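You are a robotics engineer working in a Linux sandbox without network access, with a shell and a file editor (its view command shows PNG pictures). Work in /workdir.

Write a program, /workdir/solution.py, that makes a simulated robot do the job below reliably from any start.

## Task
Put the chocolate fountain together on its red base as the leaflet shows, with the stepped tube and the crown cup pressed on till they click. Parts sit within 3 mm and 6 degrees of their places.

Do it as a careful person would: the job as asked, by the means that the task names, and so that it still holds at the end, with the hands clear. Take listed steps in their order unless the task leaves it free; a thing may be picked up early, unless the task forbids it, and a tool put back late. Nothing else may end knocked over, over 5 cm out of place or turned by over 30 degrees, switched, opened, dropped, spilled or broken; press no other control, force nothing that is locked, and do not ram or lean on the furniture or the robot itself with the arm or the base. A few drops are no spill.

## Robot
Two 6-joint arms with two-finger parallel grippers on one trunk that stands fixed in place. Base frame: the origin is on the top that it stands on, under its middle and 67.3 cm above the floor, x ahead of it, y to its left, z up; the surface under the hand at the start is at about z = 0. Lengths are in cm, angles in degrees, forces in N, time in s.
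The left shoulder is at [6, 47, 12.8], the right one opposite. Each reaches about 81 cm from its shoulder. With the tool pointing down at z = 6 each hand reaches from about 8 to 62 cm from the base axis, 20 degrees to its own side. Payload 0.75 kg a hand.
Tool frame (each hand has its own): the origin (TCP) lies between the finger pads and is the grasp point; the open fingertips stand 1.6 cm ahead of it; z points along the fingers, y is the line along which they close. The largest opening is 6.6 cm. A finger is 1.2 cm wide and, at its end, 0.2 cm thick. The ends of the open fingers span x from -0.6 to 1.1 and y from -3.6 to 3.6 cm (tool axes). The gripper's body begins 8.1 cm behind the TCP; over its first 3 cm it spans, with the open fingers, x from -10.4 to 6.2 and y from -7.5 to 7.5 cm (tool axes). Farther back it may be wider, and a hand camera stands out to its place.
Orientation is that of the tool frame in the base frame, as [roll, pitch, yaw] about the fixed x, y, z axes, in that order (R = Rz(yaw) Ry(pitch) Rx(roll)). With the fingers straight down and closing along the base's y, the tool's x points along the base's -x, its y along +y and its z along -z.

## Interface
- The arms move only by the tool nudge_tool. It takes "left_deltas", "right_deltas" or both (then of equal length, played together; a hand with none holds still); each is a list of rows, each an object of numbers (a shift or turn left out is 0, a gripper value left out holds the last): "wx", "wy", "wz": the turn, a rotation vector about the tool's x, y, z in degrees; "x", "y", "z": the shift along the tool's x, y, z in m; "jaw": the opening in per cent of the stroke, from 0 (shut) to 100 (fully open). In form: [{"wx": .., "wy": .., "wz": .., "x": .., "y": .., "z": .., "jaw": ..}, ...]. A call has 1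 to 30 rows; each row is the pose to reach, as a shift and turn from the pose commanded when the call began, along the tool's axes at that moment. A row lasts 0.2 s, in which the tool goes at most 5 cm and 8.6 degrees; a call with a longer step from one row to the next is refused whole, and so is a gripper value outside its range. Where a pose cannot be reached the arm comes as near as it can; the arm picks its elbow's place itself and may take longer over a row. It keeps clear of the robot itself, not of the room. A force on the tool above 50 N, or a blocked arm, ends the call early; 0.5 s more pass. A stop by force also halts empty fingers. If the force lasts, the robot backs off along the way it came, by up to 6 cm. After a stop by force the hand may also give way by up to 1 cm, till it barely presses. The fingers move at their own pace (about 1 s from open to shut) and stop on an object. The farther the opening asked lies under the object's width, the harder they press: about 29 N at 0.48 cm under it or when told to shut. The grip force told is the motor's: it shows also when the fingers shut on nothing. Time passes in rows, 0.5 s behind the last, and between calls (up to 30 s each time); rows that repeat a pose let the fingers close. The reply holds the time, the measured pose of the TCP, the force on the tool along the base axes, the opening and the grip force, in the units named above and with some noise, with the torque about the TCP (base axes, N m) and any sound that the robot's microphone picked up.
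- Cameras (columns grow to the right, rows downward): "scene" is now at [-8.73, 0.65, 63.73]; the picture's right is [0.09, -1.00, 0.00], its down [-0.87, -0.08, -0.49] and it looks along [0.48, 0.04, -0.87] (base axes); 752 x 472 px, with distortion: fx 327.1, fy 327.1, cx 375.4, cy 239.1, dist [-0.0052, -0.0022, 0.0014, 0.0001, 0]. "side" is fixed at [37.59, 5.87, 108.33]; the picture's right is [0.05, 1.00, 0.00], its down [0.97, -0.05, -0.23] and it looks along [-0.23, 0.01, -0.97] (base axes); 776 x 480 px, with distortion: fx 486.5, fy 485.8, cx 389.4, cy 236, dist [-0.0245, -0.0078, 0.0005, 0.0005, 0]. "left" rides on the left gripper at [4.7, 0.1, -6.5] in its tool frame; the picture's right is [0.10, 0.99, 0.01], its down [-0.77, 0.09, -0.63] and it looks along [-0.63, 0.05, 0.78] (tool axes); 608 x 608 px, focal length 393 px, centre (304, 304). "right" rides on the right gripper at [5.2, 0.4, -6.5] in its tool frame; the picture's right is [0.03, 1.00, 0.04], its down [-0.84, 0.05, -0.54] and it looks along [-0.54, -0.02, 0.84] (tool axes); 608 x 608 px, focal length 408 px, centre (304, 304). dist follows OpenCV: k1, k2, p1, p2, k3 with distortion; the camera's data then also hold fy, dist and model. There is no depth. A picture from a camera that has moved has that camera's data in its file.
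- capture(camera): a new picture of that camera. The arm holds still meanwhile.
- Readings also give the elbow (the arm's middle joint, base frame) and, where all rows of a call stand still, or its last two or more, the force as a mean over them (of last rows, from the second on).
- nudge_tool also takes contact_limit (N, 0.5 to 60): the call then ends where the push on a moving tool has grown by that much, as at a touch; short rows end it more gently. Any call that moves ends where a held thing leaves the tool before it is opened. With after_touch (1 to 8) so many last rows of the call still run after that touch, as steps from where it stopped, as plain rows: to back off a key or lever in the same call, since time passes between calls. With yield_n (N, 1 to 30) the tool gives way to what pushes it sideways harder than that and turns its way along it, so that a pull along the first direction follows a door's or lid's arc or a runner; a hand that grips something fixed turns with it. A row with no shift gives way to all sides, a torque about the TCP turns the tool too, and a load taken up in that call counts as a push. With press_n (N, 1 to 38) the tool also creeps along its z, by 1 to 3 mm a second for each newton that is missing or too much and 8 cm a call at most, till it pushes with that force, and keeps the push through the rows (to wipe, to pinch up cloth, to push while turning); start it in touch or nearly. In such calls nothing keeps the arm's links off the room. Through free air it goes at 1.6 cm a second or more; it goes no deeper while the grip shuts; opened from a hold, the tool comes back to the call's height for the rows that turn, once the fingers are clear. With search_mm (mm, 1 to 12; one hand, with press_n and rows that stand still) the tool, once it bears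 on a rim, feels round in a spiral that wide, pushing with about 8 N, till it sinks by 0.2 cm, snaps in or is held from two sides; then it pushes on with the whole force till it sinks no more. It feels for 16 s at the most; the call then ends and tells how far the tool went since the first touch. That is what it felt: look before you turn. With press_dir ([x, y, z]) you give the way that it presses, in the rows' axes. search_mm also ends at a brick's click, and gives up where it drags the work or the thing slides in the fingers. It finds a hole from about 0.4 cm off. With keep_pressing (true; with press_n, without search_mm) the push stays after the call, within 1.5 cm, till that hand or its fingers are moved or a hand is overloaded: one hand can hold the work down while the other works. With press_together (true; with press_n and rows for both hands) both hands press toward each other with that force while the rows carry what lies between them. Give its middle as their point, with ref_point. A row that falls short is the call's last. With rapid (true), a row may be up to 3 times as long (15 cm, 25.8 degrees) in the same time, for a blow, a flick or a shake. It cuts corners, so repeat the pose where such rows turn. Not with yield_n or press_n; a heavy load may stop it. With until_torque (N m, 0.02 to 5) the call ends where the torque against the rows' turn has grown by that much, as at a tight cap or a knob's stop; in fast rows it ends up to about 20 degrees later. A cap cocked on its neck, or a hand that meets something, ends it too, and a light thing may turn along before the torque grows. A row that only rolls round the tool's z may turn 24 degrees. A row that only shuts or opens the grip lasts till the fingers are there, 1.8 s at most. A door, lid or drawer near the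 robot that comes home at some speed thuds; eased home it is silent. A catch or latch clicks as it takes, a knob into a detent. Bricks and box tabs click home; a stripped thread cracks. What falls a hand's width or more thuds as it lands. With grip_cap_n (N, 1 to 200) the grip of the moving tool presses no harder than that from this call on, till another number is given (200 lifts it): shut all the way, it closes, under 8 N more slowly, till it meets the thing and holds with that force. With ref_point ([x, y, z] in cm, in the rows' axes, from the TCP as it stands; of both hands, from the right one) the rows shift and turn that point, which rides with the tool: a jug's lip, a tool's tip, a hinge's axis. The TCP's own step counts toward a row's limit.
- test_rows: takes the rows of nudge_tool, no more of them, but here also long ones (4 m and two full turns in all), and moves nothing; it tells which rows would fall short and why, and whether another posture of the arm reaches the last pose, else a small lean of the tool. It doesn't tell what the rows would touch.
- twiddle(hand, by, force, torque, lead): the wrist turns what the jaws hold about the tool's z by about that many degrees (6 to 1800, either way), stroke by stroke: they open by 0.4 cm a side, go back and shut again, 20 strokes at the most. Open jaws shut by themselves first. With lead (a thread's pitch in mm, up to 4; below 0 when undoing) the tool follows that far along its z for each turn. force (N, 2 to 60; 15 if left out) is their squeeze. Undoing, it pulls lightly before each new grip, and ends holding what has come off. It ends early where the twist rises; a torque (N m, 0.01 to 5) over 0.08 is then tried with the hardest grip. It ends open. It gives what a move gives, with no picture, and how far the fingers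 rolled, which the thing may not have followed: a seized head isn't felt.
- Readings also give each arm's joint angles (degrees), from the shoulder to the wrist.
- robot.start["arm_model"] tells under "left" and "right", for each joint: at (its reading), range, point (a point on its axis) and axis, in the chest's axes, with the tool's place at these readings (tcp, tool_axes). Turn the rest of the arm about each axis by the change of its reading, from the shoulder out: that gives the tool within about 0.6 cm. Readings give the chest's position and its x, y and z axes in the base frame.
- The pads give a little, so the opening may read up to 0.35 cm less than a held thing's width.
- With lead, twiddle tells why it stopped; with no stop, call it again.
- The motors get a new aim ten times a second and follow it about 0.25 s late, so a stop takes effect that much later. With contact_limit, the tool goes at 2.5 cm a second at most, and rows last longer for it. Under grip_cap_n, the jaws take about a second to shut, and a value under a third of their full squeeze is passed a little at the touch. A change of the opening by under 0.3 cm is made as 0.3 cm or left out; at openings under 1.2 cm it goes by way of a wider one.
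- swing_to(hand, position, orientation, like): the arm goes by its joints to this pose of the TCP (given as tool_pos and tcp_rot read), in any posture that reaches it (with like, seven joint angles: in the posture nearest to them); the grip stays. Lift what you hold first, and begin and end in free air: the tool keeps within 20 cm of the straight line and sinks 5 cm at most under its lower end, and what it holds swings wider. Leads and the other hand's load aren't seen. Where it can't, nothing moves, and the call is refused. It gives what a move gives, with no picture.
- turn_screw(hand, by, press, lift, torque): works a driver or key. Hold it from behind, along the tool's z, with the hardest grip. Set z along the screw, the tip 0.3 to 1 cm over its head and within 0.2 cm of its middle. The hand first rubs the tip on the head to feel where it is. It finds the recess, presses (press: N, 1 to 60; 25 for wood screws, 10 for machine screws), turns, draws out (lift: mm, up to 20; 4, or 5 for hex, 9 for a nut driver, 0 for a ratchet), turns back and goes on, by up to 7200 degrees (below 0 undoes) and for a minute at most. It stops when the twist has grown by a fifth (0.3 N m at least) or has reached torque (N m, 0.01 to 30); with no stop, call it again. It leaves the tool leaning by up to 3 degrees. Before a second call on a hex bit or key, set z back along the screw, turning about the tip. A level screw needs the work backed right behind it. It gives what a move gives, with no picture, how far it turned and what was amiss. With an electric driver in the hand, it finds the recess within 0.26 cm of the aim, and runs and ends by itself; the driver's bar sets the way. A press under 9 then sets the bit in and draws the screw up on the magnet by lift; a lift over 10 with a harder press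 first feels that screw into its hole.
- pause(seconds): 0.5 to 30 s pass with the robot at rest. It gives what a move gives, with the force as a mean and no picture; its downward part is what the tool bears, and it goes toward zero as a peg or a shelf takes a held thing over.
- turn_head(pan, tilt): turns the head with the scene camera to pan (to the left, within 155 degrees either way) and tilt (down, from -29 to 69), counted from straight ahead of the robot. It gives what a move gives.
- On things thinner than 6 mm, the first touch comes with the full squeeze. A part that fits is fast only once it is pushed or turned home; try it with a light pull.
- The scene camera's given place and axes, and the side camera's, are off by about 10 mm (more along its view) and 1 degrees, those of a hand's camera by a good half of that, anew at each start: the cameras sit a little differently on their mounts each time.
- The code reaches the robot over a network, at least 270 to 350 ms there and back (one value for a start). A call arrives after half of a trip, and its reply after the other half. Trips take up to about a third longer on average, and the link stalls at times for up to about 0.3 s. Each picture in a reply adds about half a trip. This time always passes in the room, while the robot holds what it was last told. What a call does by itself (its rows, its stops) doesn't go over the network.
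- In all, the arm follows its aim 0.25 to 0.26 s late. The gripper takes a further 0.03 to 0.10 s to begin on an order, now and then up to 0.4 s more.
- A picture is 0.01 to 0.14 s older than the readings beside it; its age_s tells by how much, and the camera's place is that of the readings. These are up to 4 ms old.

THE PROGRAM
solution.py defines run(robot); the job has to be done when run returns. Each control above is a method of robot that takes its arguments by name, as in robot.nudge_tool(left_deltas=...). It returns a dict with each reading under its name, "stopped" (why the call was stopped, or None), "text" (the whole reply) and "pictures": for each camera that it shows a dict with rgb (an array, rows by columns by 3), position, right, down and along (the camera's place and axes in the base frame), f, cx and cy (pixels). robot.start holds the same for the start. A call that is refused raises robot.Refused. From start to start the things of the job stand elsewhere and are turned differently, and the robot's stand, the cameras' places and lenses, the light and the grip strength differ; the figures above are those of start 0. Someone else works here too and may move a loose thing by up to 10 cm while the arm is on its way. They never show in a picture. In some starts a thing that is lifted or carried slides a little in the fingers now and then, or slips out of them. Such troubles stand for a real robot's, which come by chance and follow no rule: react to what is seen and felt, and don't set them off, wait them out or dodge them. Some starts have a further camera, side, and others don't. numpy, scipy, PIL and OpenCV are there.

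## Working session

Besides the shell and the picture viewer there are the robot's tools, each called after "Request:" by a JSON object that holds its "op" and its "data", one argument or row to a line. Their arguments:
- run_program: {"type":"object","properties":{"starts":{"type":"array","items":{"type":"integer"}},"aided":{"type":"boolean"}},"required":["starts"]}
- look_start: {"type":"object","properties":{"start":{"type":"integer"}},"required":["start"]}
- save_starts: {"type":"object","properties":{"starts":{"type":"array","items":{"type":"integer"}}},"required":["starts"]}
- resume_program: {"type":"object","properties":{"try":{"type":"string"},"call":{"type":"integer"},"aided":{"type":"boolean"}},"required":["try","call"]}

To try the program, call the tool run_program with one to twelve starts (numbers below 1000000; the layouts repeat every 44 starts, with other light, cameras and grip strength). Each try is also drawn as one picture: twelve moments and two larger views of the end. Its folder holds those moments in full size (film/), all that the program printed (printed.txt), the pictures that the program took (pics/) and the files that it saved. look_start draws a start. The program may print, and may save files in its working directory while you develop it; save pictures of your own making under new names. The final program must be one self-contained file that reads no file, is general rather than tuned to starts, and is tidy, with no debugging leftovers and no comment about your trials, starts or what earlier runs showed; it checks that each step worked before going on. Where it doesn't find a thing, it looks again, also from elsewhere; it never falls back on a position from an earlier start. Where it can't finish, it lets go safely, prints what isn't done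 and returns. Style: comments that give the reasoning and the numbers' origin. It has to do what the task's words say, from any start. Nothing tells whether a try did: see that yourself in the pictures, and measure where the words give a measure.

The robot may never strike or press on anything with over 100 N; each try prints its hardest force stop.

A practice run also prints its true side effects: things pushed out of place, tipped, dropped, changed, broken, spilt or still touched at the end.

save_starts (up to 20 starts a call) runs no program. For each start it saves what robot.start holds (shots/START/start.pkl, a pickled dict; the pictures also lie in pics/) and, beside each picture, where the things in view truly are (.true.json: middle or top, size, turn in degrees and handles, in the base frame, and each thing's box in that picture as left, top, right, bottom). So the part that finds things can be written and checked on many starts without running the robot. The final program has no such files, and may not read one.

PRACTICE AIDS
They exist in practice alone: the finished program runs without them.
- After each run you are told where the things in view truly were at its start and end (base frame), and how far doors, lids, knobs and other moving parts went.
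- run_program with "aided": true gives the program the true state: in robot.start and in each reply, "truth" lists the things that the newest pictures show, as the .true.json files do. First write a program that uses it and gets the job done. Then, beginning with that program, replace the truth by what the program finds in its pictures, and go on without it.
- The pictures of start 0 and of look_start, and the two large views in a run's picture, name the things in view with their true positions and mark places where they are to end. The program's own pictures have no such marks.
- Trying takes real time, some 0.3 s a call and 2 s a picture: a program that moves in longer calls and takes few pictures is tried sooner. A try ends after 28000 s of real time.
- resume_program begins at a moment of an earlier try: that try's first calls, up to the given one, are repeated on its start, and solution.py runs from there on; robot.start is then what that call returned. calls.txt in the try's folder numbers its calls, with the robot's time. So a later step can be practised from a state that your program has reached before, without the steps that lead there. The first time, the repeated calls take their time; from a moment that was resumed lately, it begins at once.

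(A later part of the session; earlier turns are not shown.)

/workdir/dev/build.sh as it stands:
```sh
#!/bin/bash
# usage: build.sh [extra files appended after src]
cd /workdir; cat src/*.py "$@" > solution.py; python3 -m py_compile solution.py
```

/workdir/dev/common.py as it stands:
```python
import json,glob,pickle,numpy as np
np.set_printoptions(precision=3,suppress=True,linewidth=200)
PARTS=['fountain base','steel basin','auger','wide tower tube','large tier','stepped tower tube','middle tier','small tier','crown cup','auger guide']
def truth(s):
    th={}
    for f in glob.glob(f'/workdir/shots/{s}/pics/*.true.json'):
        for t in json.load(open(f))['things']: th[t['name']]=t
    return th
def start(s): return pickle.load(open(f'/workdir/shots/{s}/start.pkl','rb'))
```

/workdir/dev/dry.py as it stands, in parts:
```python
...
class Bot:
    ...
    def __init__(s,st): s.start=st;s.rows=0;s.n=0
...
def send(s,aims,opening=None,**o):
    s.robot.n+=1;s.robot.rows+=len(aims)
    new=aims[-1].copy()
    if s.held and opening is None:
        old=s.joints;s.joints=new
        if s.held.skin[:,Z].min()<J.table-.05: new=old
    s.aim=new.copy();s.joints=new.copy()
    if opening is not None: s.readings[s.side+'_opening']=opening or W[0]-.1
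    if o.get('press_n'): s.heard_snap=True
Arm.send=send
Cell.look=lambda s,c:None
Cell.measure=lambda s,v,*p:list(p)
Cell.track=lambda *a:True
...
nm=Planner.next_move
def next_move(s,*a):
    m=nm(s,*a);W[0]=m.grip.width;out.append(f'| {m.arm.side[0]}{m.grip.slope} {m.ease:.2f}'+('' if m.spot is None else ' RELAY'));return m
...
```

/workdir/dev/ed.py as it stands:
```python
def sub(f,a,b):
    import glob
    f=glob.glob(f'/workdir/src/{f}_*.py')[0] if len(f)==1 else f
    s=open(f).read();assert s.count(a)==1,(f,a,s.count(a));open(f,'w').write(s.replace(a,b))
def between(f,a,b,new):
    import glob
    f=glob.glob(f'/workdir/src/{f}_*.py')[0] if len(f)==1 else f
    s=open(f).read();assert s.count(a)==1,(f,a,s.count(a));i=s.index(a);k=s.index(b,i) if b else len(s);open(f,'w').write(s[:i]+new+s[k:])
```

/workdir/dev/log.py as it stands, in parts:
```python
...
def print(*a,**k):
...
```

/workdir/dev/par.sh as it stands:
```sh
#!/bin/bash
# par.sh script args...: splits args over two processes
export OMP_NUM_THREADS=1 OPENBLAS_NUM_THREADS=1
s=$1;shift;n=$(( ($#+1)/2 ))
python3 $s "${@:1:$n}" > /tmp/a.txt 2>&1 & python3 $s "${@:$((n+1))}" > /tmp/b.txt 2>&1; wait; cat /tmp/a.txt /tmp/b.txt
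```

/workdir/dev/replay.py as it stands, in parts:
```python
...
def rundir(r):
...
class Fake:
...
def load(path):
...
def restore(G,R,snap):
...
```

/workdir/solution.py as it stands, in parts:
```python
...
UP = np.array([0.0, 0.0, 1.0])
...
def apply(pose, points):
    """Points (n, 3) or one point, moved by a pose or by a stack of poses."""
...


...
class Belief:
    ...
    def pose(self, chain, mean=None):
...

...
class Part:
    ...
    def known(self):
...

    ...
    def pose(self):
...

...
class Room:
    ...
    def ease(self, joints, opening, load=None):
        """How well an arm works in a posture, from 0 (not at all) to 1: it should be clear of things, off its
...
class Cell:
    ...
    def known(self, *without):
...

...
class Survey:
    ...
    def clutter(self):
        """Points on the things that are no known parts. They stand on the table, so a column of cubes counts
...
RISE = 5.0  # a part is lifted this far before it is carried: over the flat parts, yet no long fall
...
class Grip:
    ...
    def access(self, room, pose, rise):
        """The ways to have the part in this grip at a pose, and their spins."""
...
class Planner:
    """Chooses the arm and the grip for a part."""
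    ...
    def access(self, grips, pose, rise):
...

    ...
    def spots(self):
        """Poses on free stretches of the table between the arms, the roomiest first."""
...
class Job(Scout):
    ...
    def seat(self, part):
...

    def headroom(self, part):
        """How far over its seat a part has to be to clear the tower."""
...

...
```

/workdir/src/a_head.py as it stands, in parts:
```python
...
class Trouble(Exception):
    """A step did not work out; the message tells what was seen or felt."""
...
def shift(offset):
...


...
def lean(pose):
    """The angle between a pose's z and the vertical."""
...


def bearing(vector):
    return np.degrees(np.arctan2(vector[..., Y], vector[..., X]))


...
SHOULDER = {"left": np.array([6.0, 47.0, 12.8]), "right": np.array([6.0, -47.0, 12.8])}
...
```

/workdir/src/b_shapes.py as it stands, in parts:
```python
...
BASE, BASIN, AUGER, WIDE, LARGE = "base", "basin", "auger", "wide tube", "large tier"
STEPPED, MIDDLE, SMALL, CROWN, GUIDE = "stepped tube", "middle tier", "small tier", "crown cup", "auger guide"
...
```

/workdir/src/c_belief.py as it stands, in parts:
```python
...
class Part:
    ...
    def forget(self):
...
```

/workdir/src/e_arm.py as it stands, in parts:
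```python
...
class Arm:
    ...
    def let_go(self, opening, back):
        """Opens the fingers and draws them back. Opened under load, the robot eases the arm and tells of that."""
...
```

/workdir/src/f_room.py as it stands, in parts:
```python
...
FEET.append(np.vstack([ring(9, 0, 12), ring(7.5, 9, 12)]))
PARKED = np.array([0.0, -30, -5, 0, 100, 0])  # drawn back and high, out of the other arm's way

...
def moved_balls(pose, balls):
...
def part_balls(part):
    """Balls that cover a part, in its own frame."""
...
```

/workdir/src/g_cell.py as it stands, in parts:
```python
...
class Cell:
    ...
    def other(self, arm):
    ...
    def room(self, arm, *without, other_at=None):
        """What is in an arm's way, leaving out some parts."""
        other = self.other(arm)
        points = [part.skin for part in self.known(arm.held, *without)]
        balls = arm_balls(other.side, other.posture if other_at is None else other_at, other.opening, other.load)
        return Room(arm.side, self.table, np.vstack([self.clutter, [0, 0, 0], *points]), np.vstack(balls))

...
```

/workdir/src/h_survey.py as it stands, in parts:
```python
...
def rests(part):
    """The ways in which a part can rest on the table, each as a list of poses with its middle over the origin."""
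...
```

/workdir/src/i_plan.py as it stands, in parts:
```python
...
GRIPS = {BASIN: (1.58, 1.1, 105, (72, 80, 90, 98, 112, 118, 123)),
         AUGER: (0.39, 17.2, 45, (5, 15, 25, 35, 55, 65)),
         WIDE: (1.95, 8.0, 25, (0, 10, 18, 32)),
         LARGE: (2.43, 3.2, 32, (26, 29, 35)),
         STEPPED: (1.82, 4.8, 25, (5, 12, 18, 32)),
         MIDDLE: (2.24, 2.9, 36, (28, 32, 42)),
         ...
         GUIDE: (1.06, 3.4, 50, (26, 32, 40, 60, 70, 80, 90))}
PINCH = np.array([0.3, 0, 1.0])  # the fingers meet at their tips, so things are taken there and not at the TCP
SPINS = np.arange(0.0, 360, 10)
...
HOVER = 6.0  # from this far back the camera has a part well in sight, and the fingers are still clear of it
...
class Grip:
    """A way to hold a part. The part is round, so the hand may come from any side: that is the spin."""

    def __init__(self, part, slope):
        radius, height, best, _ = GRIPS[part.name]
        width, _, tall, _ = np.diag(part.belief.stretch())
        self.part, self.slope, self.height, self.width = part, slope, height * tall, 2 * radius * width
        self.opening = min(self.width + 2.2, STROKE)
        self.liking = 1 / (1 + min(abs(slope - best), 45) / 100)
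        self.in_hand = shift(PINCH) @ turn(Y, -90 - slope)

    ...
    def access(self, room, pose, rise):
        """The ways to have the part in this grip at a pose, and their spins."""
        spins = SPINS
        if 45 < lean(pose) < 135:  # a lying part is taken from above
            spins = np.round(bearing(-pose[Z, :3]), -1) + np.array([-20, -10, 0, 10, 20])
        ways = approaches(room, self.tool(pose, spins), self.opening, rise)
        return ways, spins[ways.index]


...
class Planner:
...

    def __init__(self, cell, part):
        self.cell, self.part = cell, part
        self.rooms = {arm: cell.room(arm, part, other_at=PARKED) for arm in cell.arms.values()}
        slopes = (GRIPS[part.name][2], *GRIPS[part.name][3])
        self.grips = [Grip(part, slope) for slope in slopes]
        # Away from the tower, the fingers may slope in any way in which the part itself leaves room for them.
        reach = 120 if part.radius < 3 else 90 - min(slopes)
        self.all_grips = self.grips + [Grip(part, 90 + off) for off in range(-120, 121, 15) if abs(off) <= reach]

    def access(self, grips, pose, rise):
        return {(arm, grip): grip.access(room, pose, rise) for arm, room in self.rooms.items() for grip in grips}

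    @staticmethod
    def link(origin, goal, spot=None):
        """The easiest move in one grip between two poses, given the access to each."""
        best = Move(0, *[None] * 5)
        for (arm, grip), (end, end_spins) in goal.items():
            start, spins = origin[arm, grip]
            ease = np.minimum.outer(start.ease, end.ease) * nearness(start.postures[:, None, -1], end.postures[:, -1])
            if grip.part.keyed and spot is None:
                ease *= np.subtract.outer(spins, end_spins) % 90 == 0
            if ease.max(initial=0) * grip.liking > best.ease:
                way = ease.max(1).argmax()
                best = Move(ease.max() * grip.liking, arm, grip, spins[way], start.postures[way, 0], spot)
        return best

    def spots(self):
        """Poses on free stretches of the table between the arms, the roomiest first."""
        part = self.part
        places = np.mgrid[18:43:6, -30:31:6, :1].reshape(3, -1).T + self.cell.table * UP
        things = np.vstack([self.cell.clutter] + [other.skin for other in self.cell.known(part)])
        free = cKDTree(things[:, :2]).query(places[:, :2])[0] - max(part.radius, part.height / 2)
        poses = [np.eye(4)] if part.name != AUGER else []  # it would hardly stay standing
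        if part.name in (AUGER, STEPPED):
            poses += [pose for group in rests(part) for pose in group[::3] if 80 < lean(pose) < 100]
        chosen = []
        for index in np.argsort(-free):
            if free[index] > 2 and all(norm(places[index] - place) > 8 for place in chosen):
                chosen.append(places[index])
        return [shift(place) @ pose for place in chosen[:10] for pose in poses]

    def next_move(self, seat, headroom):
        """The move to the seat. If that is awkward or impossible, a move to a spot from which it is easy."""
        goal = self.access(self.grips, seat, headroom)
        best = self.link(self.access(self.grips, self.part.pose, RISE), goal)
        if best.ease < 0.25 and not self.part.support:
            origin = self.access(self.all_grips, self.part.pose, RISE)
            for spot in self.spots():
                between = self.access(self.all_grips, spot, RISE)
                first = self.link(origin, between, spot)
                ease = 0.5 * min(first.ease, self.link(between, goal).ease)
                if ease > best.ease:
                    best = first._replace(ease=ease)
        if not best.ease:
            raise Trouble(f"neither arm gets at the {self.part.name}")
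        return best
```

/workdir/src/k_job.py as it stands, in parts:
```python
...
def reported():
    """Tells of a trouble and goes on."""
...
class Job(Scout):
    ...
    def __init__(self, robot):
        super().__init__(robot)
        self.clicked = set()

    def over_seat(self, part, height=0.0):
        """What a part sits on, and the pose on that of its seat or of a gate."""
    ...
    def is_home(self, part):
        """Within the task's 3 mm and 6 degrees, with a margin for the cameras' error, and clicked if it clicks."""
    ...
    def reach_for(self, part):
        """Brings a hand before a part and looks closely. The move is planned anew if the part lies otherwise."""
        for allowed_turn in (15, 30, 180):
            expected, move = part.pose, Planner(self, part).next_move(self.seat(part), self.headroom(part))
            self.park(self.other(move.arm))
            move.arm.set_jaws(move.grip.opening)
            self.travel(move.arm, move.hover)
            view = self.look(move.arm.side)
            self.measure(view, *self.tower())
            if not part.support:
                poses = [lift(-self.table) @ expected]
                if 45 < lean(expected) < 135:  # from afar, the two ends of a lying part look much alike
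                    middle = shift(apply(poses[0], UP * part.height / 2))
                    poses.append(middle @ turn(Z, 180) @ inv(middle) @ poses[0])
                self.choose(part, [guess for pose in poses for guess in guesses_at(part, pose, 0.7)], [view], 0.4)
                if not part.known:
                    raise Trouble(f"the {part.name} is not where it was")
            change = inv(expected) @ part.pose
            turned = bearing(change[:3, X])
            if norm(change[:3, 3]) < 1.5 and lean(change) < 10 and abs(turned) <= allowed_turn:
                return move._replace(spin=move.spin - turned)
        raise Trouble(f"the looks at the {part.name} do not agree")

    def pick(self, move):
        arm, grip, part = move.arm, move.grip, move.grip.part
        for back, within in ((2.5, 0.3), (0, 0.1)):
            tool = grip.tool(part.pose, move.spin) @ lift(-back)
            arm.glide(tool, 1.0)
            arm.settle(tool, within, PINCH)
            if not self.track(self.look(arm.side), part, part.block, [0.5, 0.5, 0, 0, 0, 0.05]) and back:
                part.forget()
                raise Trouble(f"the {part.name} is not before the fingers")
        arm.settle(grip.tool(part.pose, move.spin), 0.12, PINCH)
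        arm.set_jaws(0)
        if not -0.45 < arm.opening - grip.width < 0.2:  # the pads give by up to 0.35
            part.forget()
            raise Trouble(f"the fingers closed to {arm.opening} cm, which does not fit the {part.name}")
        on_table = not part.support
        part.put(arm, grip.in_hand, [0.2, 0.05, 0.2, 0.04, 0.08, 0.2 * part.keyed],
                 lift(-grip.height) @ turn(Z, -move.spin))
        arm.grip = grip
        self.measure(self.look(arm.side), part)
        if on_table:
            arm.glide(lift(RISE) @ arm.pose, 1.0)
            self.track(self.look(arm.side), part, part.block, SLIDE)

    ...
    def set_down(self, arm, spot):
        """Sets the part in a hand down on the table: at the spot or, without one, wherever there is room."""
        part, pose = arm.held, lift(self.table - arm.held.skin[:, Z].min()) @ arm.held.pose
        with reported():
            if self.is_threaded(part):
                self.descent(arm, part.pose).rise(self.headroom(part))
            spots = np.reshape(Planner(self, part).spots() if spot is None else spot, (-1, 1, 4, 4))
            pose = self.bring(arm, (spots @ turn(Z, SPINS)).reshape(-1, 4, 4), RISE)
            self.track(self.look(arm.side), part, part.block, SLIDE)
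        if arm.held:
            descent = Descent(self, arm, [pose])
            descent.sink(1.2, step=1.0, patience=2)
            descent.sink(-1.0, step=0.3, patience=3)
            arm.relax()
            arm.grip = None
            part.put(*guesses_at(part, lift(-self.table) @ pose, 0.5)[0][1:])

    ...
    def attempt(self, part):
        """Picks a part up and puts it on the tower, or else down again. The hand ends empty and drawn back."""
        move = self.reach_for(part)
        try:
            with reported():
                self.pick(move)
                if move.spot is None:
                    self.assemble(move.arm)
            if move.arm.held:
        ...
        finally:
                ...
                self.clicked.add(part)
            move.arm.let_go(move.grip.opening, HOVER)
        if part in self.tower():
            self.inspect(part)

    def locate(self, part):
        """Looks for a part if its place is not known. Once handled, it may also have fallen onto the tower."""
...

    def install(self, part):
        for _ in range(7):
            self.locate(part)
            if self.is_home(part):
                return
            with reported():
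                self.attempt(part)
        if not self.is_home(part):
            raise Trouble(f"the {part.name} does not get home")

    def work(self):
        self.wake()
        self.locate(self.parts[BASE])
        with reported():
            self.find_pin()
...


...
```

```bash
cd /workdir && dev/build.sh dev/log.py dev/harness.py && cd dev && cat > why.py <<'E'
"""why.py RUN.START call: why is a part not accessible"""
import sys,pickle
from replay import *
G=load('/workdir/solution.py');globals().update({k:v for k,v in G.items() if not k.startswith('_') and k!='print'})
d=rundir(sys.argv[1]);OV,SN=pickle.load(open(d+'/extra.pkl','rb'));at=max(k for k in SN if k<=int(sys.argv[2]))
j=restore(G,Fake(d),SN[at]);p=j.parts[SN[at]['part']];print(at,p.name,p.known,p.pose[:3,3],p.pose[:3,2],j.table)
pl=Planner(j,p)
for (a,g),(w,s) in pl.access(pl.all_grips,p.pose,RISE).items():
    if len(w.ease): print(a.side,g.slope,w.ease[0].round(2),end='; ')
print('\ngoal')
for (a,g),(w,s) in pl.access(pl.grips,j.seat(p),j.headroom(p)).items():
    if len(w.ease): print(a.side,g.slope,w.ease[0].round(2),end='; ')
gp=apply(p.pose,UP*pl.grips[0].height);print('\ngrip at',gp,'spots',len(pl.spots()))
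for q in j.known(p): print(q.name,round(norm(q.skin-gp,axis=1).min(),1),end='; ')
k=np.argsort(norm(j.clutter-gp,axis=1))[:3];print('clutter',j.clutter[k])
E
python3 why.py 20.28 178; python3 why.py 20.0 795
```

```text
178 auger True [ 43.8  -20.26   0.33] [-0.4   0.92  0.01] -0.6106463096550886
right -30 0.66; right -15 0.46; 
goal
left 45 0.97; left 5 0.92; left 15 0.92; left 25 0.93; left 35 0.94; left 55 0.97; left 65 0.97; right 45 0.97; right 5 0.92; right 15 0.93; right 25 0.94; right 35 0.95; right 55 0.97; right 65 0.97; 
grip at [37.63 -6.23  0.44] spots 8
base 4.0; basin 7.7; wide tube 22.5; large tier 25.0; stepped tube 13.5; middle tier 29.7; small tier 14.4; crown cup 4.2; auger guide 48.7; clutter [[49.    0.    0.89]
 [49.    0.   -0.11]
 [49.    0.    1.89]]
795 auger guide True [32.25 10.09  1.  ] [-0.56  0.82  0.09] 0.17374688639996935
left -15 0.02; right -30 0.39; right -15 0.12; 
goal
left 50 0.78; left 26 0.67; left 32 0.69; left 40 0.73; left 60 0.8; left 70 0.82; left 80 0.64; right 50 0.78; right 26 0.66; right 32 0.69; right 40 0.74; right 60 0.81; right 70 0.82; 
grip at [30.43 12.74  1.3 ] spots 10
base 11.9; basin 14.1; auger 19.7; wide tube 17.8; large tier 17.4; stepped tube 22.6; middle tier 21.0; small tier 24.5; crown cup 28.4; clutter [[29.   16.    1.67]
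 [29.   16.    0.67]
 [29.   16.    2.67]]
```

```bash
cd /workdir && python3 - <<'E'
import sys;sys.path.insert(0,'dev')
from ed import *
sub('f','''PARKED = np''','''# Points on the arms' mounting plates, raised by the margin at which the robot stops itself.
PLATES = np.vstack([np.mgrid[-4:18:1.5, -10.5:11:1.5, 3:4].reshape(3, -1).T + [0, y, 0] for _, y, _ in SHOULDER.values()])
PARKED = np''')
sub('g','[self.clutter, [0, 0, 0], *points]','[self.clutter, PLATES, *points]')
sub('i','''PINCH = np''','''# A second stretch on each slim part, by which it is drawn clear if it has come to lie against something.
SPARE_GRIPS = {AUGER: (1.05, 1.2), WIDE: (1.95, 3.0), STEPPED: (1.63, 8.6), GUIDE: (0.86, 1.2)}
PINCH = np''')
sub('i','''    def __init__(self, part, slope):
        radius, height, best, _ = GRIPS[part.name]
''','''    def __init__(self, part, slope, radius, height):
''')
sub('i','abs(slope - best)','abs(slope - GRIPS[part.name][2])')
between('i','''    def __init__(self, cell, part):''','    def access(self, grips','''    def __init__(self, cell, part, failures=()):
        self.cell, self.part, self.failures = cell, part, failures
        self.rooms = {arm: cell.room(arm, part, other_at=PARKED) for arm in cell.arms.values()}
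        *stretch, best, slopes = GRIPS[part.name]
        self.grips = [Grip(part, slope, *stretch) for slope in (best, *slopes)]
        # Away from the tower, the fingers may slope in any way in which the part itself leaves room for them.
        reach = 120 if part.radius < 3 else 90 - min(slopes)
        self.all_grips = self.grips + [Grip(part, 90 + off, *stretch) for off in range(-120, 121, 15)
                                       if abs(off) <= reach]
        if part.name in SPARE_GRIPS and is_lying(part.pose):
            self.all_grips += [Grip(part, slope, *SPARE_GRIPS[part.name]) for slope in (-30, 0, 30, 150, 180, 210)]

''')
sub('i','''    @staticmethod
    def link(origin, goal, spot=None):''','''    def link(self, origin, goal, spot=None):''')
sub('i','''            if ease.max(initial=0)''','''            for failure in self.failures:  # after a failure, another way is worth trying
                ease *= np.clip(abs(start.postures[:, :1] - failure.hover).sum(-1) / 200, 0.1, 1)
            if ease.max(initial=0)''')
sub('i','if 45 < lean(pose) < 135:  #','if is_lying(pose):  #')
sub('k','if 45 < lean(expected) < 135:','if is_lying(expected):')
sub('a','''def bearing(''','''def is_lying(pose):
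    return 45 < lean(pose) < 135


def bearing(''')
between('i','    def spots(self):','    def next_move','''    def spots(self):
        """Poses on free stretches of the table between the arms, the roomiest first."""
        part = self.part
        places = shift(np.mgrid[16:53:3, -33:34:3, :1].reshape(3, -1).T + self.cell.table * UP)
        things = np.vstack([self.cell.clutter, PLATES] + [other.skin for other in self.cell.known(part)])
        things, spots = cKDTree(things[:, :2]), []
        poses = [np.eye(4)] if part.name != AUGER else []  # it would hardly stay standing
        if part.name in SPARE_GRIPS:
            poses += [pose for group in rests(part) for pose in group[::3] if 80 < lean(pose) < 100]
        for pose in poses:
            balls = moved_balls(places @ pose, part_balls(part))
            free = (things.query(balls[..., :2])[0] - balls[..., 3]).min(1)
            for _ in range(4 if is_lying(pose) else 10):
                if free.max() > 2:
                    spots.append(places[free.argmax()] @ pose)
                    free[norm(places - places[free.argmax()], axis=(1, 2)) < 8] = 0
        return spots

''')
sub('i','''            for spot in self.spots():
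                between = self.access(self.all_grips, spot, RISE)
                first = self.link(origin, between, spot)
                ease = 0.5 * min(first.ease, self.link(between, goal).ease)
''','''            for spot in self.spots():
                between = self.access(self.all_grips, spot, RISE)
                first = self.link(origin, between, spot)
                ease = (0.35 if is_lying(spot) else 0.5) * min(first.ease, self.link(between, goal).ease)  # it may roll
''')
sub('i','between the arms, the roomiest first.','between the arms.')
sub('k','''        self.clicked = set()
''','''        self.clicked = set()
        self.failures = []  # moves by which the present part could not be picked up
''')
sub('k','''            expected, move = part.pose, Planner(self, part).next_move(self.seat(part), self.headroom(part))
''','''            expected = part.pose
            move = Planner(self, part, self.failures).next_move(self.seat(part), self.headroom(part))
''')
sub('k','''        arm, grip, part = move.arm, move.grip, move.grip.part
''','''        arm, grip, part = move.arm, move.grip, move.grip.part
        self.failures.append(move)
''')
sub('k','''        arm.grip = grip
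''','''        arm.grip, self.failures = grip, []
''')
sub('k','''            move.arm.let_go(move.grip.opening, HOVER)
''','''            with reported():
                move.arm.let_go(move.grip.opening, HOVER)
''')
between('k','    def install(self','    def work(','''    def install(self, part):
        for _ in range(7):
            self.locate(part)
            if self.is_home(part):
                return
            try:
                self.attempt(part)
            except Trouble as trouble:
                print(f"Trouble: {trouble}.")
                part.forget()
        if not self.is_home(part):
            raise Trouble(f"the {part.name} does not get home")

''')
sub('dev/dry.py',"    if o.get('press_n'): s.heard_snap=True\n","")
sub('dev/dry.py',"Arm.send=send\n","Arm.send=send\nArm.press_home=lambda s:setattr(s,'heard_snap',True)\n")
E
cat dev/load.py; dev/build.sh && time dev/par.sh dev/dry.py $(seq 0 43) > /tmp/dry.txt; grep -c . /tmp/dry.txt; grep "RELAY\|FAIL\|!!\|?\|Error\|^35 " /tmp/dry.txt | cut -c1-250
```

```text
import glob,sys
sys.path.insert(0,'/workdir/dev')
for _f in sorted(glob.glob('/workdir/src/*.py')): exec(compile(open(_f).read(),_f,'exec'))
from common import *
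NAMES=dict(zip([BASE,BASIN,AUGER,WIDE,LARGE,STEPPED,MIDDLE,SMALL,CROWN,GUIDE],PARTS))
44
4 | l112 0.62 | r45 0.73 | r32 0.74 | l32 0.72 | l30 0.19 RELAY | l25 0.77 | r36 0.73 | l40 0.73 | r70 0.51 | l50 0.55 282 1755 5
9 | l123 0.54 | r45 0.78 | r25 0.61 | r32 0.69 | r-15 0.20 RELAY | r25 0.72 | l32 0.55 | r40 0.73 | l35 0.50 | l32 0.39 279 1664 4
11 | l123 0.53 | r15 0.46 | l25 0.50 | r45 0.32 RELAY | l32 0.65 | r12 0.47 | l32 0.62 | r40 0.32 RELAY | l34 0.64 | l35 0.54 | l40 0.42 302 1861 4
12 | r105 0.76 | r45 0.78 | r32 0.64 | r32 0.70 | l5 0.26 | l36 0.35 RELAY | r36 0.70 | r40 0.63 (20 10 0.9) | r60 0.78 | l50 0.30 RELAY | r50 0.61 300 2300 12
25 | l105 0.72 (32 55 1.3) | r5 0.48 | l32 0.77 | l32 0.75 | l5 0.15 | l36 0.75 | r40 0.30 RELAY | l40 0.75 | l60 0.79 | l60 0.20 283 1944 9
28 | l105 0.71 | r45 0.76 | r32 0.73 | l32 0.76 | r-30 0.18 RELAY | r25 0.70 | r42 0.62 | r40 0.74 | r60 0.81 | l50 0.55 278 1732 5
35 | l105 0.83 | r45 0.77 | r32 0.70 | l32 0.75 | r25 0.67 | r42 0.32 | r40 0.77 | l60 0.73 | l50 0.66 256 1718 5
38 | l105 0.72 | r45 0.71 | r32 0.72 | l29 0.60 | r12 0.51 | r105 0.31 RELAY | r36 0.72 | l40 0.74 | r60 0.74 | l50 0.58 279 1704 4
42 | l105 0.73 | r45 0.73 | l75 0.29 RELAY | r32 0.65 | r35 0.74 | r25 0.73 | r36 0.74 | r40 0.67 | l70 0.39 | l50 0.57 286 1870 6
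43 | l105 0.76 (32 67 1.3) | r35 0.60 | l32 0.76 | l35 0.73 | r-15 0.13 RELAY | r5 0.46 | r32 0.50 | l40 0.75 | l60 0.69 | l50 0.58 276 1652 5
real	1m42.780s
user	3m13.582s
sys	0m1.050s
```

```bash
cd /workdir && dev/build.sh dev/log.py dev/harness.py && cd dev && python3 - <<'E'
import sys,pickle,time
from replay import *
G=load('/workdir/solution.py')
for r,n in (('20.28',178),('20.0',795)):
    d=rundir(r);OV,SN=pickle.load(open(d+'/extra.pkl','rb'))
    j=restore(G,Fake(d),SN[n]);p=j.parts[SN[n]['part']];t=time.time()
    G['Planner'](j,p).next_move(j.seat(p),j.headroom(p));print(time.time()-t)
E
```

```text
== auger 0 right 0 ease 0.18 [ 37.  22.  -0.  -1.  64. -76.] RELAY [ 27.26 -29.26   0.39] cpu 2
1.2541522979736328
== auger guide 0 right -30 ease 0.10 [ 56.  35. -10.  40.  41. -98.] RELAY [38.64 -7.64  0.97] cpu 4
1.958601713180542
```

Request:
{"op": "run_program", "data": {
  "starts": [0,2,7,8,18,28,35,12],
  "aided": true
}}

```text
start 0: the program ran to its end; ended at 1080 s after 684 calls; force stops 0; side effects: none; picture: runs/021_start0/film.png
truly, at the start (base frame, cm): fountain base middle [14.9, 1.2, 4.8], turned -93.0 degrees; steel basin middle [39.9, 0.7, 2.2], turned -107.0 degrees; auger middle [21.9, -25.8, 10.3], turned 81.0 degrees; wide tower tube middle [29.3, -12.3, 4.4], turned -54.0 degrees; large tier middle [6.8, 28.9, 1.8], turned 56.0 degrees; middle tier middle [11.3, -31.3, 1.7], turned 90.0 degrees; small tier middle [35.2, -26.8, 1.5], turned -59.0 degrees; auger guide middle [20.9, 36.8, 2.0], turned -176.0 degrees; stepped tower tube middle [14.8, -14.4, 1.8], turned 179.0 degrees; crown cup middle [24.9, 47.2, 1.3], turned -133.0 degrees; paperback middle [25.1, 19.6, 7.0], turned -103.0 degrees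; drying peg middle [21.9, -25.8, 1.4], turned -72.0 degrees; leaflet middle [43.9, 32.6, 11.7], turned -84.0 degrees
truly, at the end (base frame, cm): fountain base middle [14.9, 1.2, 4.8], turned -93.0 degrees; steel basin middle [14.9, 1.2, 8.7], turned -74.0 degrees; auger middle [14.8, 1.2, 17.0], turned 88.0 degrees; wide tower tube middle [14.8, 1.3, 11.2], turned -53.0 degrees; large tier middle [14.8, 1.3, 13.2], turned 18.0 degrees; middle tier middle [14.8, 1.3, 17.5], turned 162.0 degrees; small tier middle [14.8, 1.3, 21.3], turned 23.0 degrees; auger guide middle [14.8, 1.3, 25.9], turned 96.0 degrees; stepped tower tube middle [14.8, 1.3, 19.5], turned -115.0 degrees; crown cup middle [14.8, 1.3, 24.8], turned 90.0 degrees; leaflet middle [43.9, 32.6, 11.7], turned -84.0 degrees; paperback middle [25.1, 19.6, 7.0], turned -103.0 degrees
! 684 The fountain is put together.
real 1212 cpu 87

start 2: the program ran to its end; ended at 1424 s after 793 calls; force stops 0; side effects: none; picture: runs/021_start2/film.png
truly, at the start (base frame, cm): fountain base middle [24.5, -12.6, 4.4], turned 17.0 degrees; steel basin middle [62.7, -13.2, 1.9], turned -74.0 degrees; auger middle [55.9, -33.6, 9.5], turned -126.0 degrees; wide tower tube middle [21.6, -35.4, 4.0], turned 20.0 degrees; large tier middle [16.4, 15.5, 1.5], turned -92.0 degrees; middle tier middle [39.4, 16.1, 1.4], turned -82.0 degrees; small tier middle [15.2, 30.9, 1.3], turned -176.0 degrees; auger guide middle [33.7, 37.2, 1.7], turned -162.0 degrees; stepped tower tube middle [52.3, -0.9, 1.8], turned -105.0 degrees; crown cup middle [28.3, -28.6, 1.1], turned 33.0 degrees; leaflet middle [58.0, 28.0, 12.1], turned -84.0 degrees
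truly, at the end (base frame, cm): fountain base middle [24.5, -12.6, 4.4], turned 17.0 degrees; steel basin middle [24.5, -12.7, 8.0], turned -63.0 degrees; auger middle [24.5, -12.6, 15.9], turned -69.0 degrees; wide tower tube middle [24.4, -12.8, 10.4], turned 58.0 degrees; large tier middle [24.3, -12.9, 12.3], turned -30.0 degrees; middle tier middle [24.4, -12.8, 16.3], turned -162.0 degrees; small tier middle [24.4, -12.8, 19.8], turned 101.0 degrees; auger guide middle [24.4, -12.7, 24.2], turned 61.0 degrees; stepped tower tube middle [24.4, -12.8, 18.2], turned 161.0 degrees; crown cup middle [24.4, -12.8, 23.2], turned 14.0 degrees
! 489 Trouble: the crown cup has left the fingers.
! 578 Trouble: the crown cup has left the fingers.
! 647 Trouble: the crown cup has left the fingers.
! 793 The fountain is put together.
real 1512 cpu 114

start 7: the program ran to its end; ended at 1428 s after 810 calls; force stops 0; side effects: none; picture: runs/021_start7/film.png
truly, at the start (base frame, cm): fountain base middle [33.8, 4.2, 4.0], turned -102.0 degrees; steel basin middle [21.2, 33.5, 1.4], turned 95.0 degrees; auger middle [44.5, -24.3, 9.6], turned -170.0 degrees; wide tower tube middle [52.2, -9.0, 3.6], turned 40.0 degrees; large tier middle [54.5, 4.5, 1.0], turned -136.0 degrees; middle tier middle [20.5, -21.1, 0.9], turned -72.0 degrees; small tier middle [37.4, 21.8, 0.7], turned 176.0 degrees; auger guide middle [62.5, -15.1, 1.2], turned 12.0 degrees; stepped tower tube middle [41.5, -12.1, 1.0], turned 82.0 degrees; crown cup middle [45.9, 31.0, 0.5], turned -13.0 degrees
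truly, at the end (base frame, cm): fountain base middle [33.8, 4.2, 4.0], turned -102.0 degrees; steel basin middle [33.9, 4.2, 8.0], turned 91.0 degrees; auger middle [33.8, 4.2, 16.4], turned -96.0 degrees; wide tower tube middle [33.9, 4.3, 10.5], turned 66.0 degrees; large tier middle [33.9, 4.3, 12.5], turned -169.0 degrees; middle tier middle [33.9, 4.3, 16.9], turned -132.0 degrees; small tier middle [33.9, 4.3, 20.7], turned -178.0 degrees; auger guide middle [33.9, 4.3, 25.4], turned 49.0 degrees; stepped tower tube middle [33.9, 4.3, 18.9], turned -66.0 degrees; crown cup middle [33.9, 4.3, 24.2], turned -117.0 degrees
! 62 Trouble: the basin is not where it was.
! 218 Trouble: the wide tube is not before the fingers.
! 810 The fountain is put together.
real 1633 cpu 150

start 8: the program ran to its end; ended at 1454 s after 886 calls; force stops 0; side effects: none; picture: runs/021_start8/film.png
truly, at the start (base frame, cm): fountain base middle [35.5, -8.1, 3.6], turned 83.0 degrees; steel basin middle [26.3, 30.3, 1.1], turned 13.0 degrees; auger middle [49.9, -28.3, 8.9], turned 142.0 degrees; wide tower tube middle [43.4, 4.1, 3.2], turned -106.0 degrees; large tier middle [44.4, 16.1, 0.8], turned -30.0 degrees; middle tier middle [34.5, -26.8, 0.6], turned -75.0 degrees; small tier middle [56.0, -12.7, 0.5], turned 176.0 degrees; auger guide middle [26.4, 44.2, 1.0], turned -137.0 degrees; stepped tower tube middle [31.3, 7.2, 0.8], turned -13.0 degrees; crown cup middle [50.0, 33.2, 0.3], turned 65.0 degrees; drying peg middle [51.3, -29.7, 0.4], turned -111.0 degrees; leaflet middle [64.3, 33.5, 11.7], turned -88.0 degrees; jar of sprinkles middle [51.0, -44.6, 4.0], turned -61.0 degrees
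truly, at the end (base frame, cm): fountain base middle [35.5, -8.1, 3.6], turned 83.0 degrees; steel basin middle [35.5, -8.2, 7.3], turned 98.0 degrees; auger middle [35.5, -8.2, 15.2], turned 180.0 degrees; wide tower tube middle [35.6, -8.3, 9.7], turned -113.0 degrees; large tier middle [35.6, -8.3, 11.6], turned -76.0 degrees; middle tier middle [35.6, -8.3, 15.7], turned -86.0 degrees; small tier middle [35.6, -8.3, 19.3], turned -161.0 degrees; auger guide middle [35.5, -8.3, 23.7], turned 86.0 degrees; stepped tower tube middle [35.6, -8.3, 17.6], turned 93.0 degrees; crown cup middle [35.6, -8.3, 22.6], turned -52.0 degrees; jar of sprinkles middle [51.0, -44.6, 4.0], turned -61.0 degrees
! 549 Trouble: the crown cup is not where it was.
! 886 The fountain is put together.
real 1852 cpu 110

start 18: the program ran to its end; ended at 1035 s after 662 calls; force stops 0; side effects: none; picture: runs/021_start18/film.png
truly, at the start (base frame, cm): fountain base middle [24.9, 5.0, 4.2], turned -63.0 degrees; steel basin middle [16.3, 27.4, 1.6], turned -131.0 degrees; auger middle [58.3, -13.6, 9.7], turned -56.0 degrees; wide tower tube middle [43.5, 6.5, 3.8], turned 119.0 degrees; large tier middle [40.2, 26.1, 1.2], turned -60.0 degrees; middle tier middle [33.3, -31.6, 1.1], turned -141.0 degrees; small tier middle [28.7, -13.5, 0.9], turned -164.0 degrees; auger guide middle [37.0, 45.4, 1.4], turned -35.0 degrees; stepped tower tube middle [47.6, -18.9, 1.2], turned -112.0 degrees; crown cup middle [21.7, 44.7, 0.7], turned 37.0 degrees; drying peg middle [59.8, -15.2, 0.8], turned -98.0 degrees; box of waffle mix middle [54.6, -43.7, 9.1], turned -111.0 degrees; leaflet middle [52.2, 42.0, 11.3], turned -75.0 degrees
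truly, at the end (base frame, cm): fountain base middle [24.9, 5.0, 4.2], turned -63.0 degrees; steel basin middle [24.8, 5.0, 8.1], turned -140.0 degrees; auger middle [24.9, 5.0, 16.3], turned 36.0 degrees; wide tower tube middle [24.8, 5.1, 10.5], turned 128.0 degrees; large tier middle [24.8, 5.1, 12.5], turned -97.0 degrees; middle tier middle [24.8, 5.1, 16.8], turned -49.0 degrees; small tier middle [24.8, 5.1, 20.5], turned 162.0 degrees; auger guide middle [24.8, 5.2, 25.2], turned -134.0 degrees; stepped tower tube middle [24.8, 5.1, 18.8], turned -139.0 degrees; crown cup middle [24.8, 5.1, 24.0], turned 79.0 degrees; box of waffle mix middle [54.6, -43.7, 9.1], turned -111.0 degrees; leaflet middle [52.2, 42.0, 11.3], turned -75.0 degrees
! 662 The fountain is put together.
real 1147 cpu 71

start 28: the program ran to its end; ended at 1334 s after 796 calls; force stops 0; side effects: none; picture: runs/021_start28/film.png
truly, at the start (base frame, cm): fountain base middle [27.4, -2.3, 3.9], turned 117.0 degrees; steel basin middle [12.9, 18.5, 1.4], turned -152.0 degrees; auger middle [44.4, -43.9, 9.0], turned -63.0 degrees; wide tower tube middle [51.8, -26.9, 3.5], turned -138.0 degrees; large tier middle [32.7, 23.5, 1.1], turned 68.0 degrees; middle tier middle [14.2, -30.2, 0.9], turned 53.0 degrees; small tier middle [36.3, -23.1, 0.8], turned -18.0 degrees; auger guide middle [23.2, 41.2, 1.2], turned 29.0 degrees; stepped tower tube middle [55.9, -8.6, 1.1], turned 19.0 degrees; crown cup middle [42.8, -10.1, 0.6], turned 161.0 degrees; paperback middle [50.5, 4.6, 7.1], turned 28.0 degrees; drying peg middle [43.2, -44.8, 0.7], turned -64.0 degrees
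truly, at the end (base frame, cm): fountain base middle [27.4, -2.3, 3.9], turned 117.0 degrees; steel basin middle [27.4, -2.3, 7.5], turned -148.0 degrees; auger middle [27.4, -2.3, 15.3], turned 30.0 degrees; wide tower tube middle [27.4, -2.4, 9.8], turned -72.0 degrees; large tier middle [27.4, -2.4, 11.7], turned 12.0 degrees; middle tier middle [27.4, -2.4, 15.7], turned 98.0 degrees; small tier middle [27.4, -2.4, 19.2], turned -22.0 degrees; auger guide middle [27.4, -2.4, 23.6], turned -60.0 degrees; stepped tower tube middle [27.4, -2.4, 17.6], turned -22.0 degrees; crown cup middle [27.4, -2.4, 22.6], turned -166.0 degrees; leaflet middle [52.6, 39.8, 11.2], turned -70.0 degrees; drying peg middle [43.2, -44.8, 0.7], turned -64.0 degrees
! 484 Trouble: the small tier is not where it was.
! 796 The fountain is put together.
real 1574 cpu 106

start 35: the program ran to its end; ended at 1050 s after 681 calls; force stops 0; side effects: none; picture: runs/021_start35/film.png
truly, at the start (base frame, cm): fountain base middle [16.5, -2.2, 4.1], turned 159.0 degrees; steel basin middle [46.0, 14.4, 1.7], turned -132.0 degrees; auger middle [46.3, -41.6, 9.1], turned -123.0 degrees; wide tower tube middle [5.1, -23.2, 3.7], turned 146.0 degrees; large tier middle [27.3, 20.3, 1.3], turned -113.0 degrees; middle tier middle [20.6, -40.4, 1.2], turned -113.0 degrees; small tier middle [43.1, -14.1, 1.0], turned 95.0 degrees; auger guide middle [33.5, -6.2, 1.5], turned -75.0 degrees; stepped tower tube middle [27.1, -26.9, 1.3], turned -38.0 degrees; crown cup middle [43.9, 32.7, 0.9], turned -24.0 degrees; jar of sprinkles middle [46.8, 47.7, 4.6], turned 88.0 degrees; leaflet middle [69.3, 20.6, 11.9], turned -99.0 degrees; drying peg middle [47.0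, -40.5, 1.0], turned -48.0 degrees
truly, at the end (base frame, cm): fountain base middle [16.5, -2.2, 4.1], turned 159.0 degrees; steel basin middle [16.4, -2.2, 7.6], turned -172.0 degrees; auger middle [16.5, -2.2, 15.3], turned -22.0 degrees; wide tower tube middle [16.4, -2.2, 9.9], turned 95.0 degrees; large tier middle [16.4, -2.2, 11.8], turned -114.0 degrees; middle tier middle [16.4, -2.2, 15.8], turned -113.0 degrees; small tier middle [16.4, -2.2, 19.2], turned 116.0 degrees; auger guide middle [16.4, -2.2, 23.5], turned -84.0 degrees; stepped tower tube middle [16.4, -2.2, 17.6], turned -124.0 degrees; crown cup middle [16.4, -2.2, 22.4], turned -134.0 degrees; jar of sprinkles middle [46.8, 47.7, 4.6], turned 88.0 degrees; drying peg middle [47.0, -40.5, 1.0], turned -48.0 degrees
! 681 The fountain is put together.
real 1160 cpu 75

start 12: the program ran to its end; ended at 2053 s after 997 calls; force stops 0; side effects: none; picture: runs/021_start12/film.png
truly, at the start (base frame, cm): fountain base middle [16.4, -27.7, 3.7], turned 26.0 degrees; steel basin middle [29.1, -5.5, 1.3], turned -99.0 degrees; auger middle [43.1, -41.9, 8.8], turned 85.0 degrees; wide tower tube middle [24.9, 14.1, 3.3], turned 55.0 degrees; large tier middle [45.1, -3.2, 0.9], turned -77.0 degrees; middle tier middle [37.6, 20.3, 0.8], turned -153.0 degrees; small tier middle [63.5, -11.6, 0.6], turned 40.0 degrees; auger guide middle [31.5, 44.2, 1.1], turned -180.0 degrees; stepped tower tube middle [4.0, 17.8, 0.9], turned -112.0 degrees; crown cup middle [41.5, -16.5, 0.4], turned -38.0 degrees; drying peg middle [43.2, -40.6, 0.5], turned -98.0 degrees; leaflet middle [52.0, 32.3, 12.7], turned -76.0 degrees
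truly, at the end (base frame, cm): fountain base middle [16.4, -27.7, 3.7], turned 26.0 degrees; steel basin middle [16.3, -27.8, 7.3], turned -101.0 degrees; auger middle [16.4, -27.7, 15.0], turned 120.0 degrees; wide tower tube middle [16.4, -27.7, 9.6], turned -11.0 degrees; large tier middle [16.4, -27.7, 11.5], turned -77.0 degrees; middle tier middle [16.4, -27.7, 15.5], turned 163.0 degrees; small tier middle [16.4, -27.7, 19.0], turned 61.0 degrees; auger guide middle [16.5, -27.7, 23.3], turned 79.0 degrees; stepped tower tube middle [16.4, -27.7, 17.4], turned -167.0 degrees; crown cup middle [16.4, -27.7, 22.3], turned -10.0 degrees; leaflet middle [52.0, 32.3, 12.7], turned -76.0 degrees; drying peg middle [43.2, -40.5, 0.5], turned -98.0 degrees
! 165 Trouble: the auger is not seen on its seat.
! 229 Trouble: the wide tube has left the fingers.
! 289 Trouble: the wide tube is not before the fingers.
! 461 Trouble: the large tier is not where it was.
! 997 The fountain is put together.
real 2046 cpu 223
```

```bash
cd /workdir/dev && cat > final.py <<'E'
import pickle,glob,sys,numpy as np
from common import PARTS
np.set_printoptions(precision=2,suppress=True,linewidth=200)
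foot=dict(zip(PARTS,[0,6.77,8.4,7.05,11.8,15.25,16.5,20.6,24.45,24.65]));H=dict(zip(PARTS,[10.1,4.6,18.8,9.2,3.8,10.2,3.5,3.2,2.8,4.2]))
for d in sorted(glob.glob('/workdir/runs/'+sys.argv[1]+'*')):
    c=pickle.load(open(d+'/calls.pkl','rb'));T={}
    for n,k,r in c:
        if isinstance(r,dict): T.update({t['name']:t for t in r.get('truth') or []})
    if not T: continue
    b=T[PARTS[0]];sz=b['size'][2]/10.1
    if '-v' in sys.argv: print(T['crown cup'])
    O=np.array([np.subtract(T[p]['centre'],b['centre'])-[0,0,sz*(foot[p]+H[p]/2-5.05)] for p in PARTS[1:]])
    print(d[18:],'xy',np.linalg.norm(O[:,:2],axis=1),'z',O[:,2],'tilt',[T[p]['tilt'] for p in PARTS[1:]],'key',(T['auger']['yaw']-b['yaw']+45)%90-45)
E
python3 final.py 021_start0 -v; python3 final.py 021; grep -n "pressed" ../runs/021*/log.txt | cut -c9-150
```

```text
{'name': 'crown cup', 'centre': [14.8, 1.3, 24.8], 'size': [4.8, 4.8, 2.7], 'yaw': 90.0, 'tilt': 0, 'foot_top_z': [23.4, 26.1]}
start0 xy [0.   0.1  0.14 0.14 0.14 0.14 0.14 0.14 0.14] z [ 0.04 -0.05  0.06  0.09  0.01  0.02  0.03  0.02  0.26] tilt [0, 0, 0, 0, 0, 1, 1, 0, 0] key 1.0
start0 xy [0.   0.1  0.14 0.14 0.14 0.14 0.14 0.14 0.14] z [ 0.04 -0.05  0.06  0.09  0.01  0.02  0.03  0.02  0.26] tilt [0, 0, 0, 0, 0, 1, 1, 0, 0] key 1.0
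start12 xy [0.14 0.   0.   0.   0.   0.   0.   0.   0.1 ] z [ 0.02 -0.06  0.02  0.09  0.07  0.04  0.02  0.07  0.26] tilt [0, 0, 0, 0, 0, 2, 1, 0, 0] key 4.0
start18 xy [0.1  0.   0.14 0.14 0.14 0.14 0.14 0.14 0.22] z [ 0.08 -0.02  0.03  0.08  0.06  0.05 -0.    0.03  0.37] tilt [0, 1, 0, 0, 0, 0, 2, 0, 0] key 9.0
start2 xy [0.1  0.   0.22 0.36 0.22 0.22 0.22 0.22 0.14] z [-0.02  0.01  0.05  0.11  0.01  0.01 -0.05  0.06  0.25] tilt [0, 0, 0, 0, 0, 1, 0, 0, 0] key 4.0
start28 xy [0.  0.  0.1 0.1 0.1 0.1 0.1 0.1 0.1] z [0.02 0.04 0.02 0.09 0.07 0.04 0.02 0.17 0.36] tilt [0, 0, 0, 0, 0, 0, 0, 0, 0] key 3.0
start35 xy [0.1 0.  0.1 0.1 0.1 0.1 0.1 0.1 0.1] z [-0.04 -0.04 -0.02  0.08  0.02  0.07 -0.01 -0.03  0.28] tilt [0, 0, 0, 0, 0, 1, 0, 0, 0] key -1.0
start7 xy [0.1  0.   0.14 0.14 0.14 0.14 0.14 0.14 0.14] z [0.1  0.03 0.1  0.11 0.05 0.09 0.06 0.02 0.34] tilt [0, 0, 0, 0, 0, 1, 1, 0, 0] key 6.0
start8 xy [0.1  0.1  0.22 0.22 0.22 0.22 0.22 0.22 0.2 ] z [ 0.04 -0.01  0.09  0.12  0.06  0.08  0.08  0.05  0.33] tilt [0, 0, 0, 0, 0, 2, 0, 0, 0] key 7.0
021_start0/log.txt:300: pressed 391 True [-0.04  0.05 -0.01] [ 0.7 -1.2 32. ] 3.23
021_start0/log.txt:453: pressed 580 True [-0.   -0.03 -0.01] [-1.4 -0.4 15.8] 4.59
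021_start12/log.txt:422: pressed 672 True [ 0.02 -0.06 -0.02] [-1.5  2.5 16.1] 3.09
021_start12/log.txt:589: pressed 868 True [ 0.05  0.05 -0.02] [-0.2 -1.5 10.8] 4.51
021_start18/log.txt:326: pressed 429 True [ 0.08 -0.06 -0.06] [-0.4  1.  14.2] 3.35
021_start18/log.txt:473: pressed 591 True [0.04 0.12 0.01] [ 1.5 -1.7  4.2] 4.82
021_start2/log.txt:279: pressed 348 True [-0.01 -0.01 -0.14] [ 0.8 -0.1 14. ] 3.69
021_start2/log.txt:498: pressed 716 True [-0.03 -0.04 -0.07] [ 1.5  1.4 20.2] 5.13
021_start28/log.txt:314: pressed 408 True [0.21 0.05 0.01] [-2.  -2.3 18.9] 3.06
021_start28/log.txt:475: pressed 633 True [-0.    0.11 -0.09] [ 2.4  2.7 31.1] 4.49
021_start35/log.txt:353: pressed 442 True [-0.05  0.03 -0.03] [ 0.5 -0.1 15.1] 3.09
021_start35/log.txt:499: pressed 611 True [0.04 0.11 0.03] [ 1.5 -2.8 17.4] 4.32
021_start7/log.txt:319: pressed 464 True [ 0.    0.03 -0.09] [-1.6 -2.5 23. ] 3.3
021_start7/log.txt:468: pressed 632 True [ 0.08 -0.01  0.  ] [1.1 0.5 9.6] 4.72
021_start8/log.txt:317: pressed 423 True [ 0.07 -0.08 -0.04] [-2.5  3.6 26.3] 3.14
021_start8/log.txt:480: pressed 636 True [-0.11 -0.05 -0.03] [ 0.3 -1.1  4.7] 4.42
```

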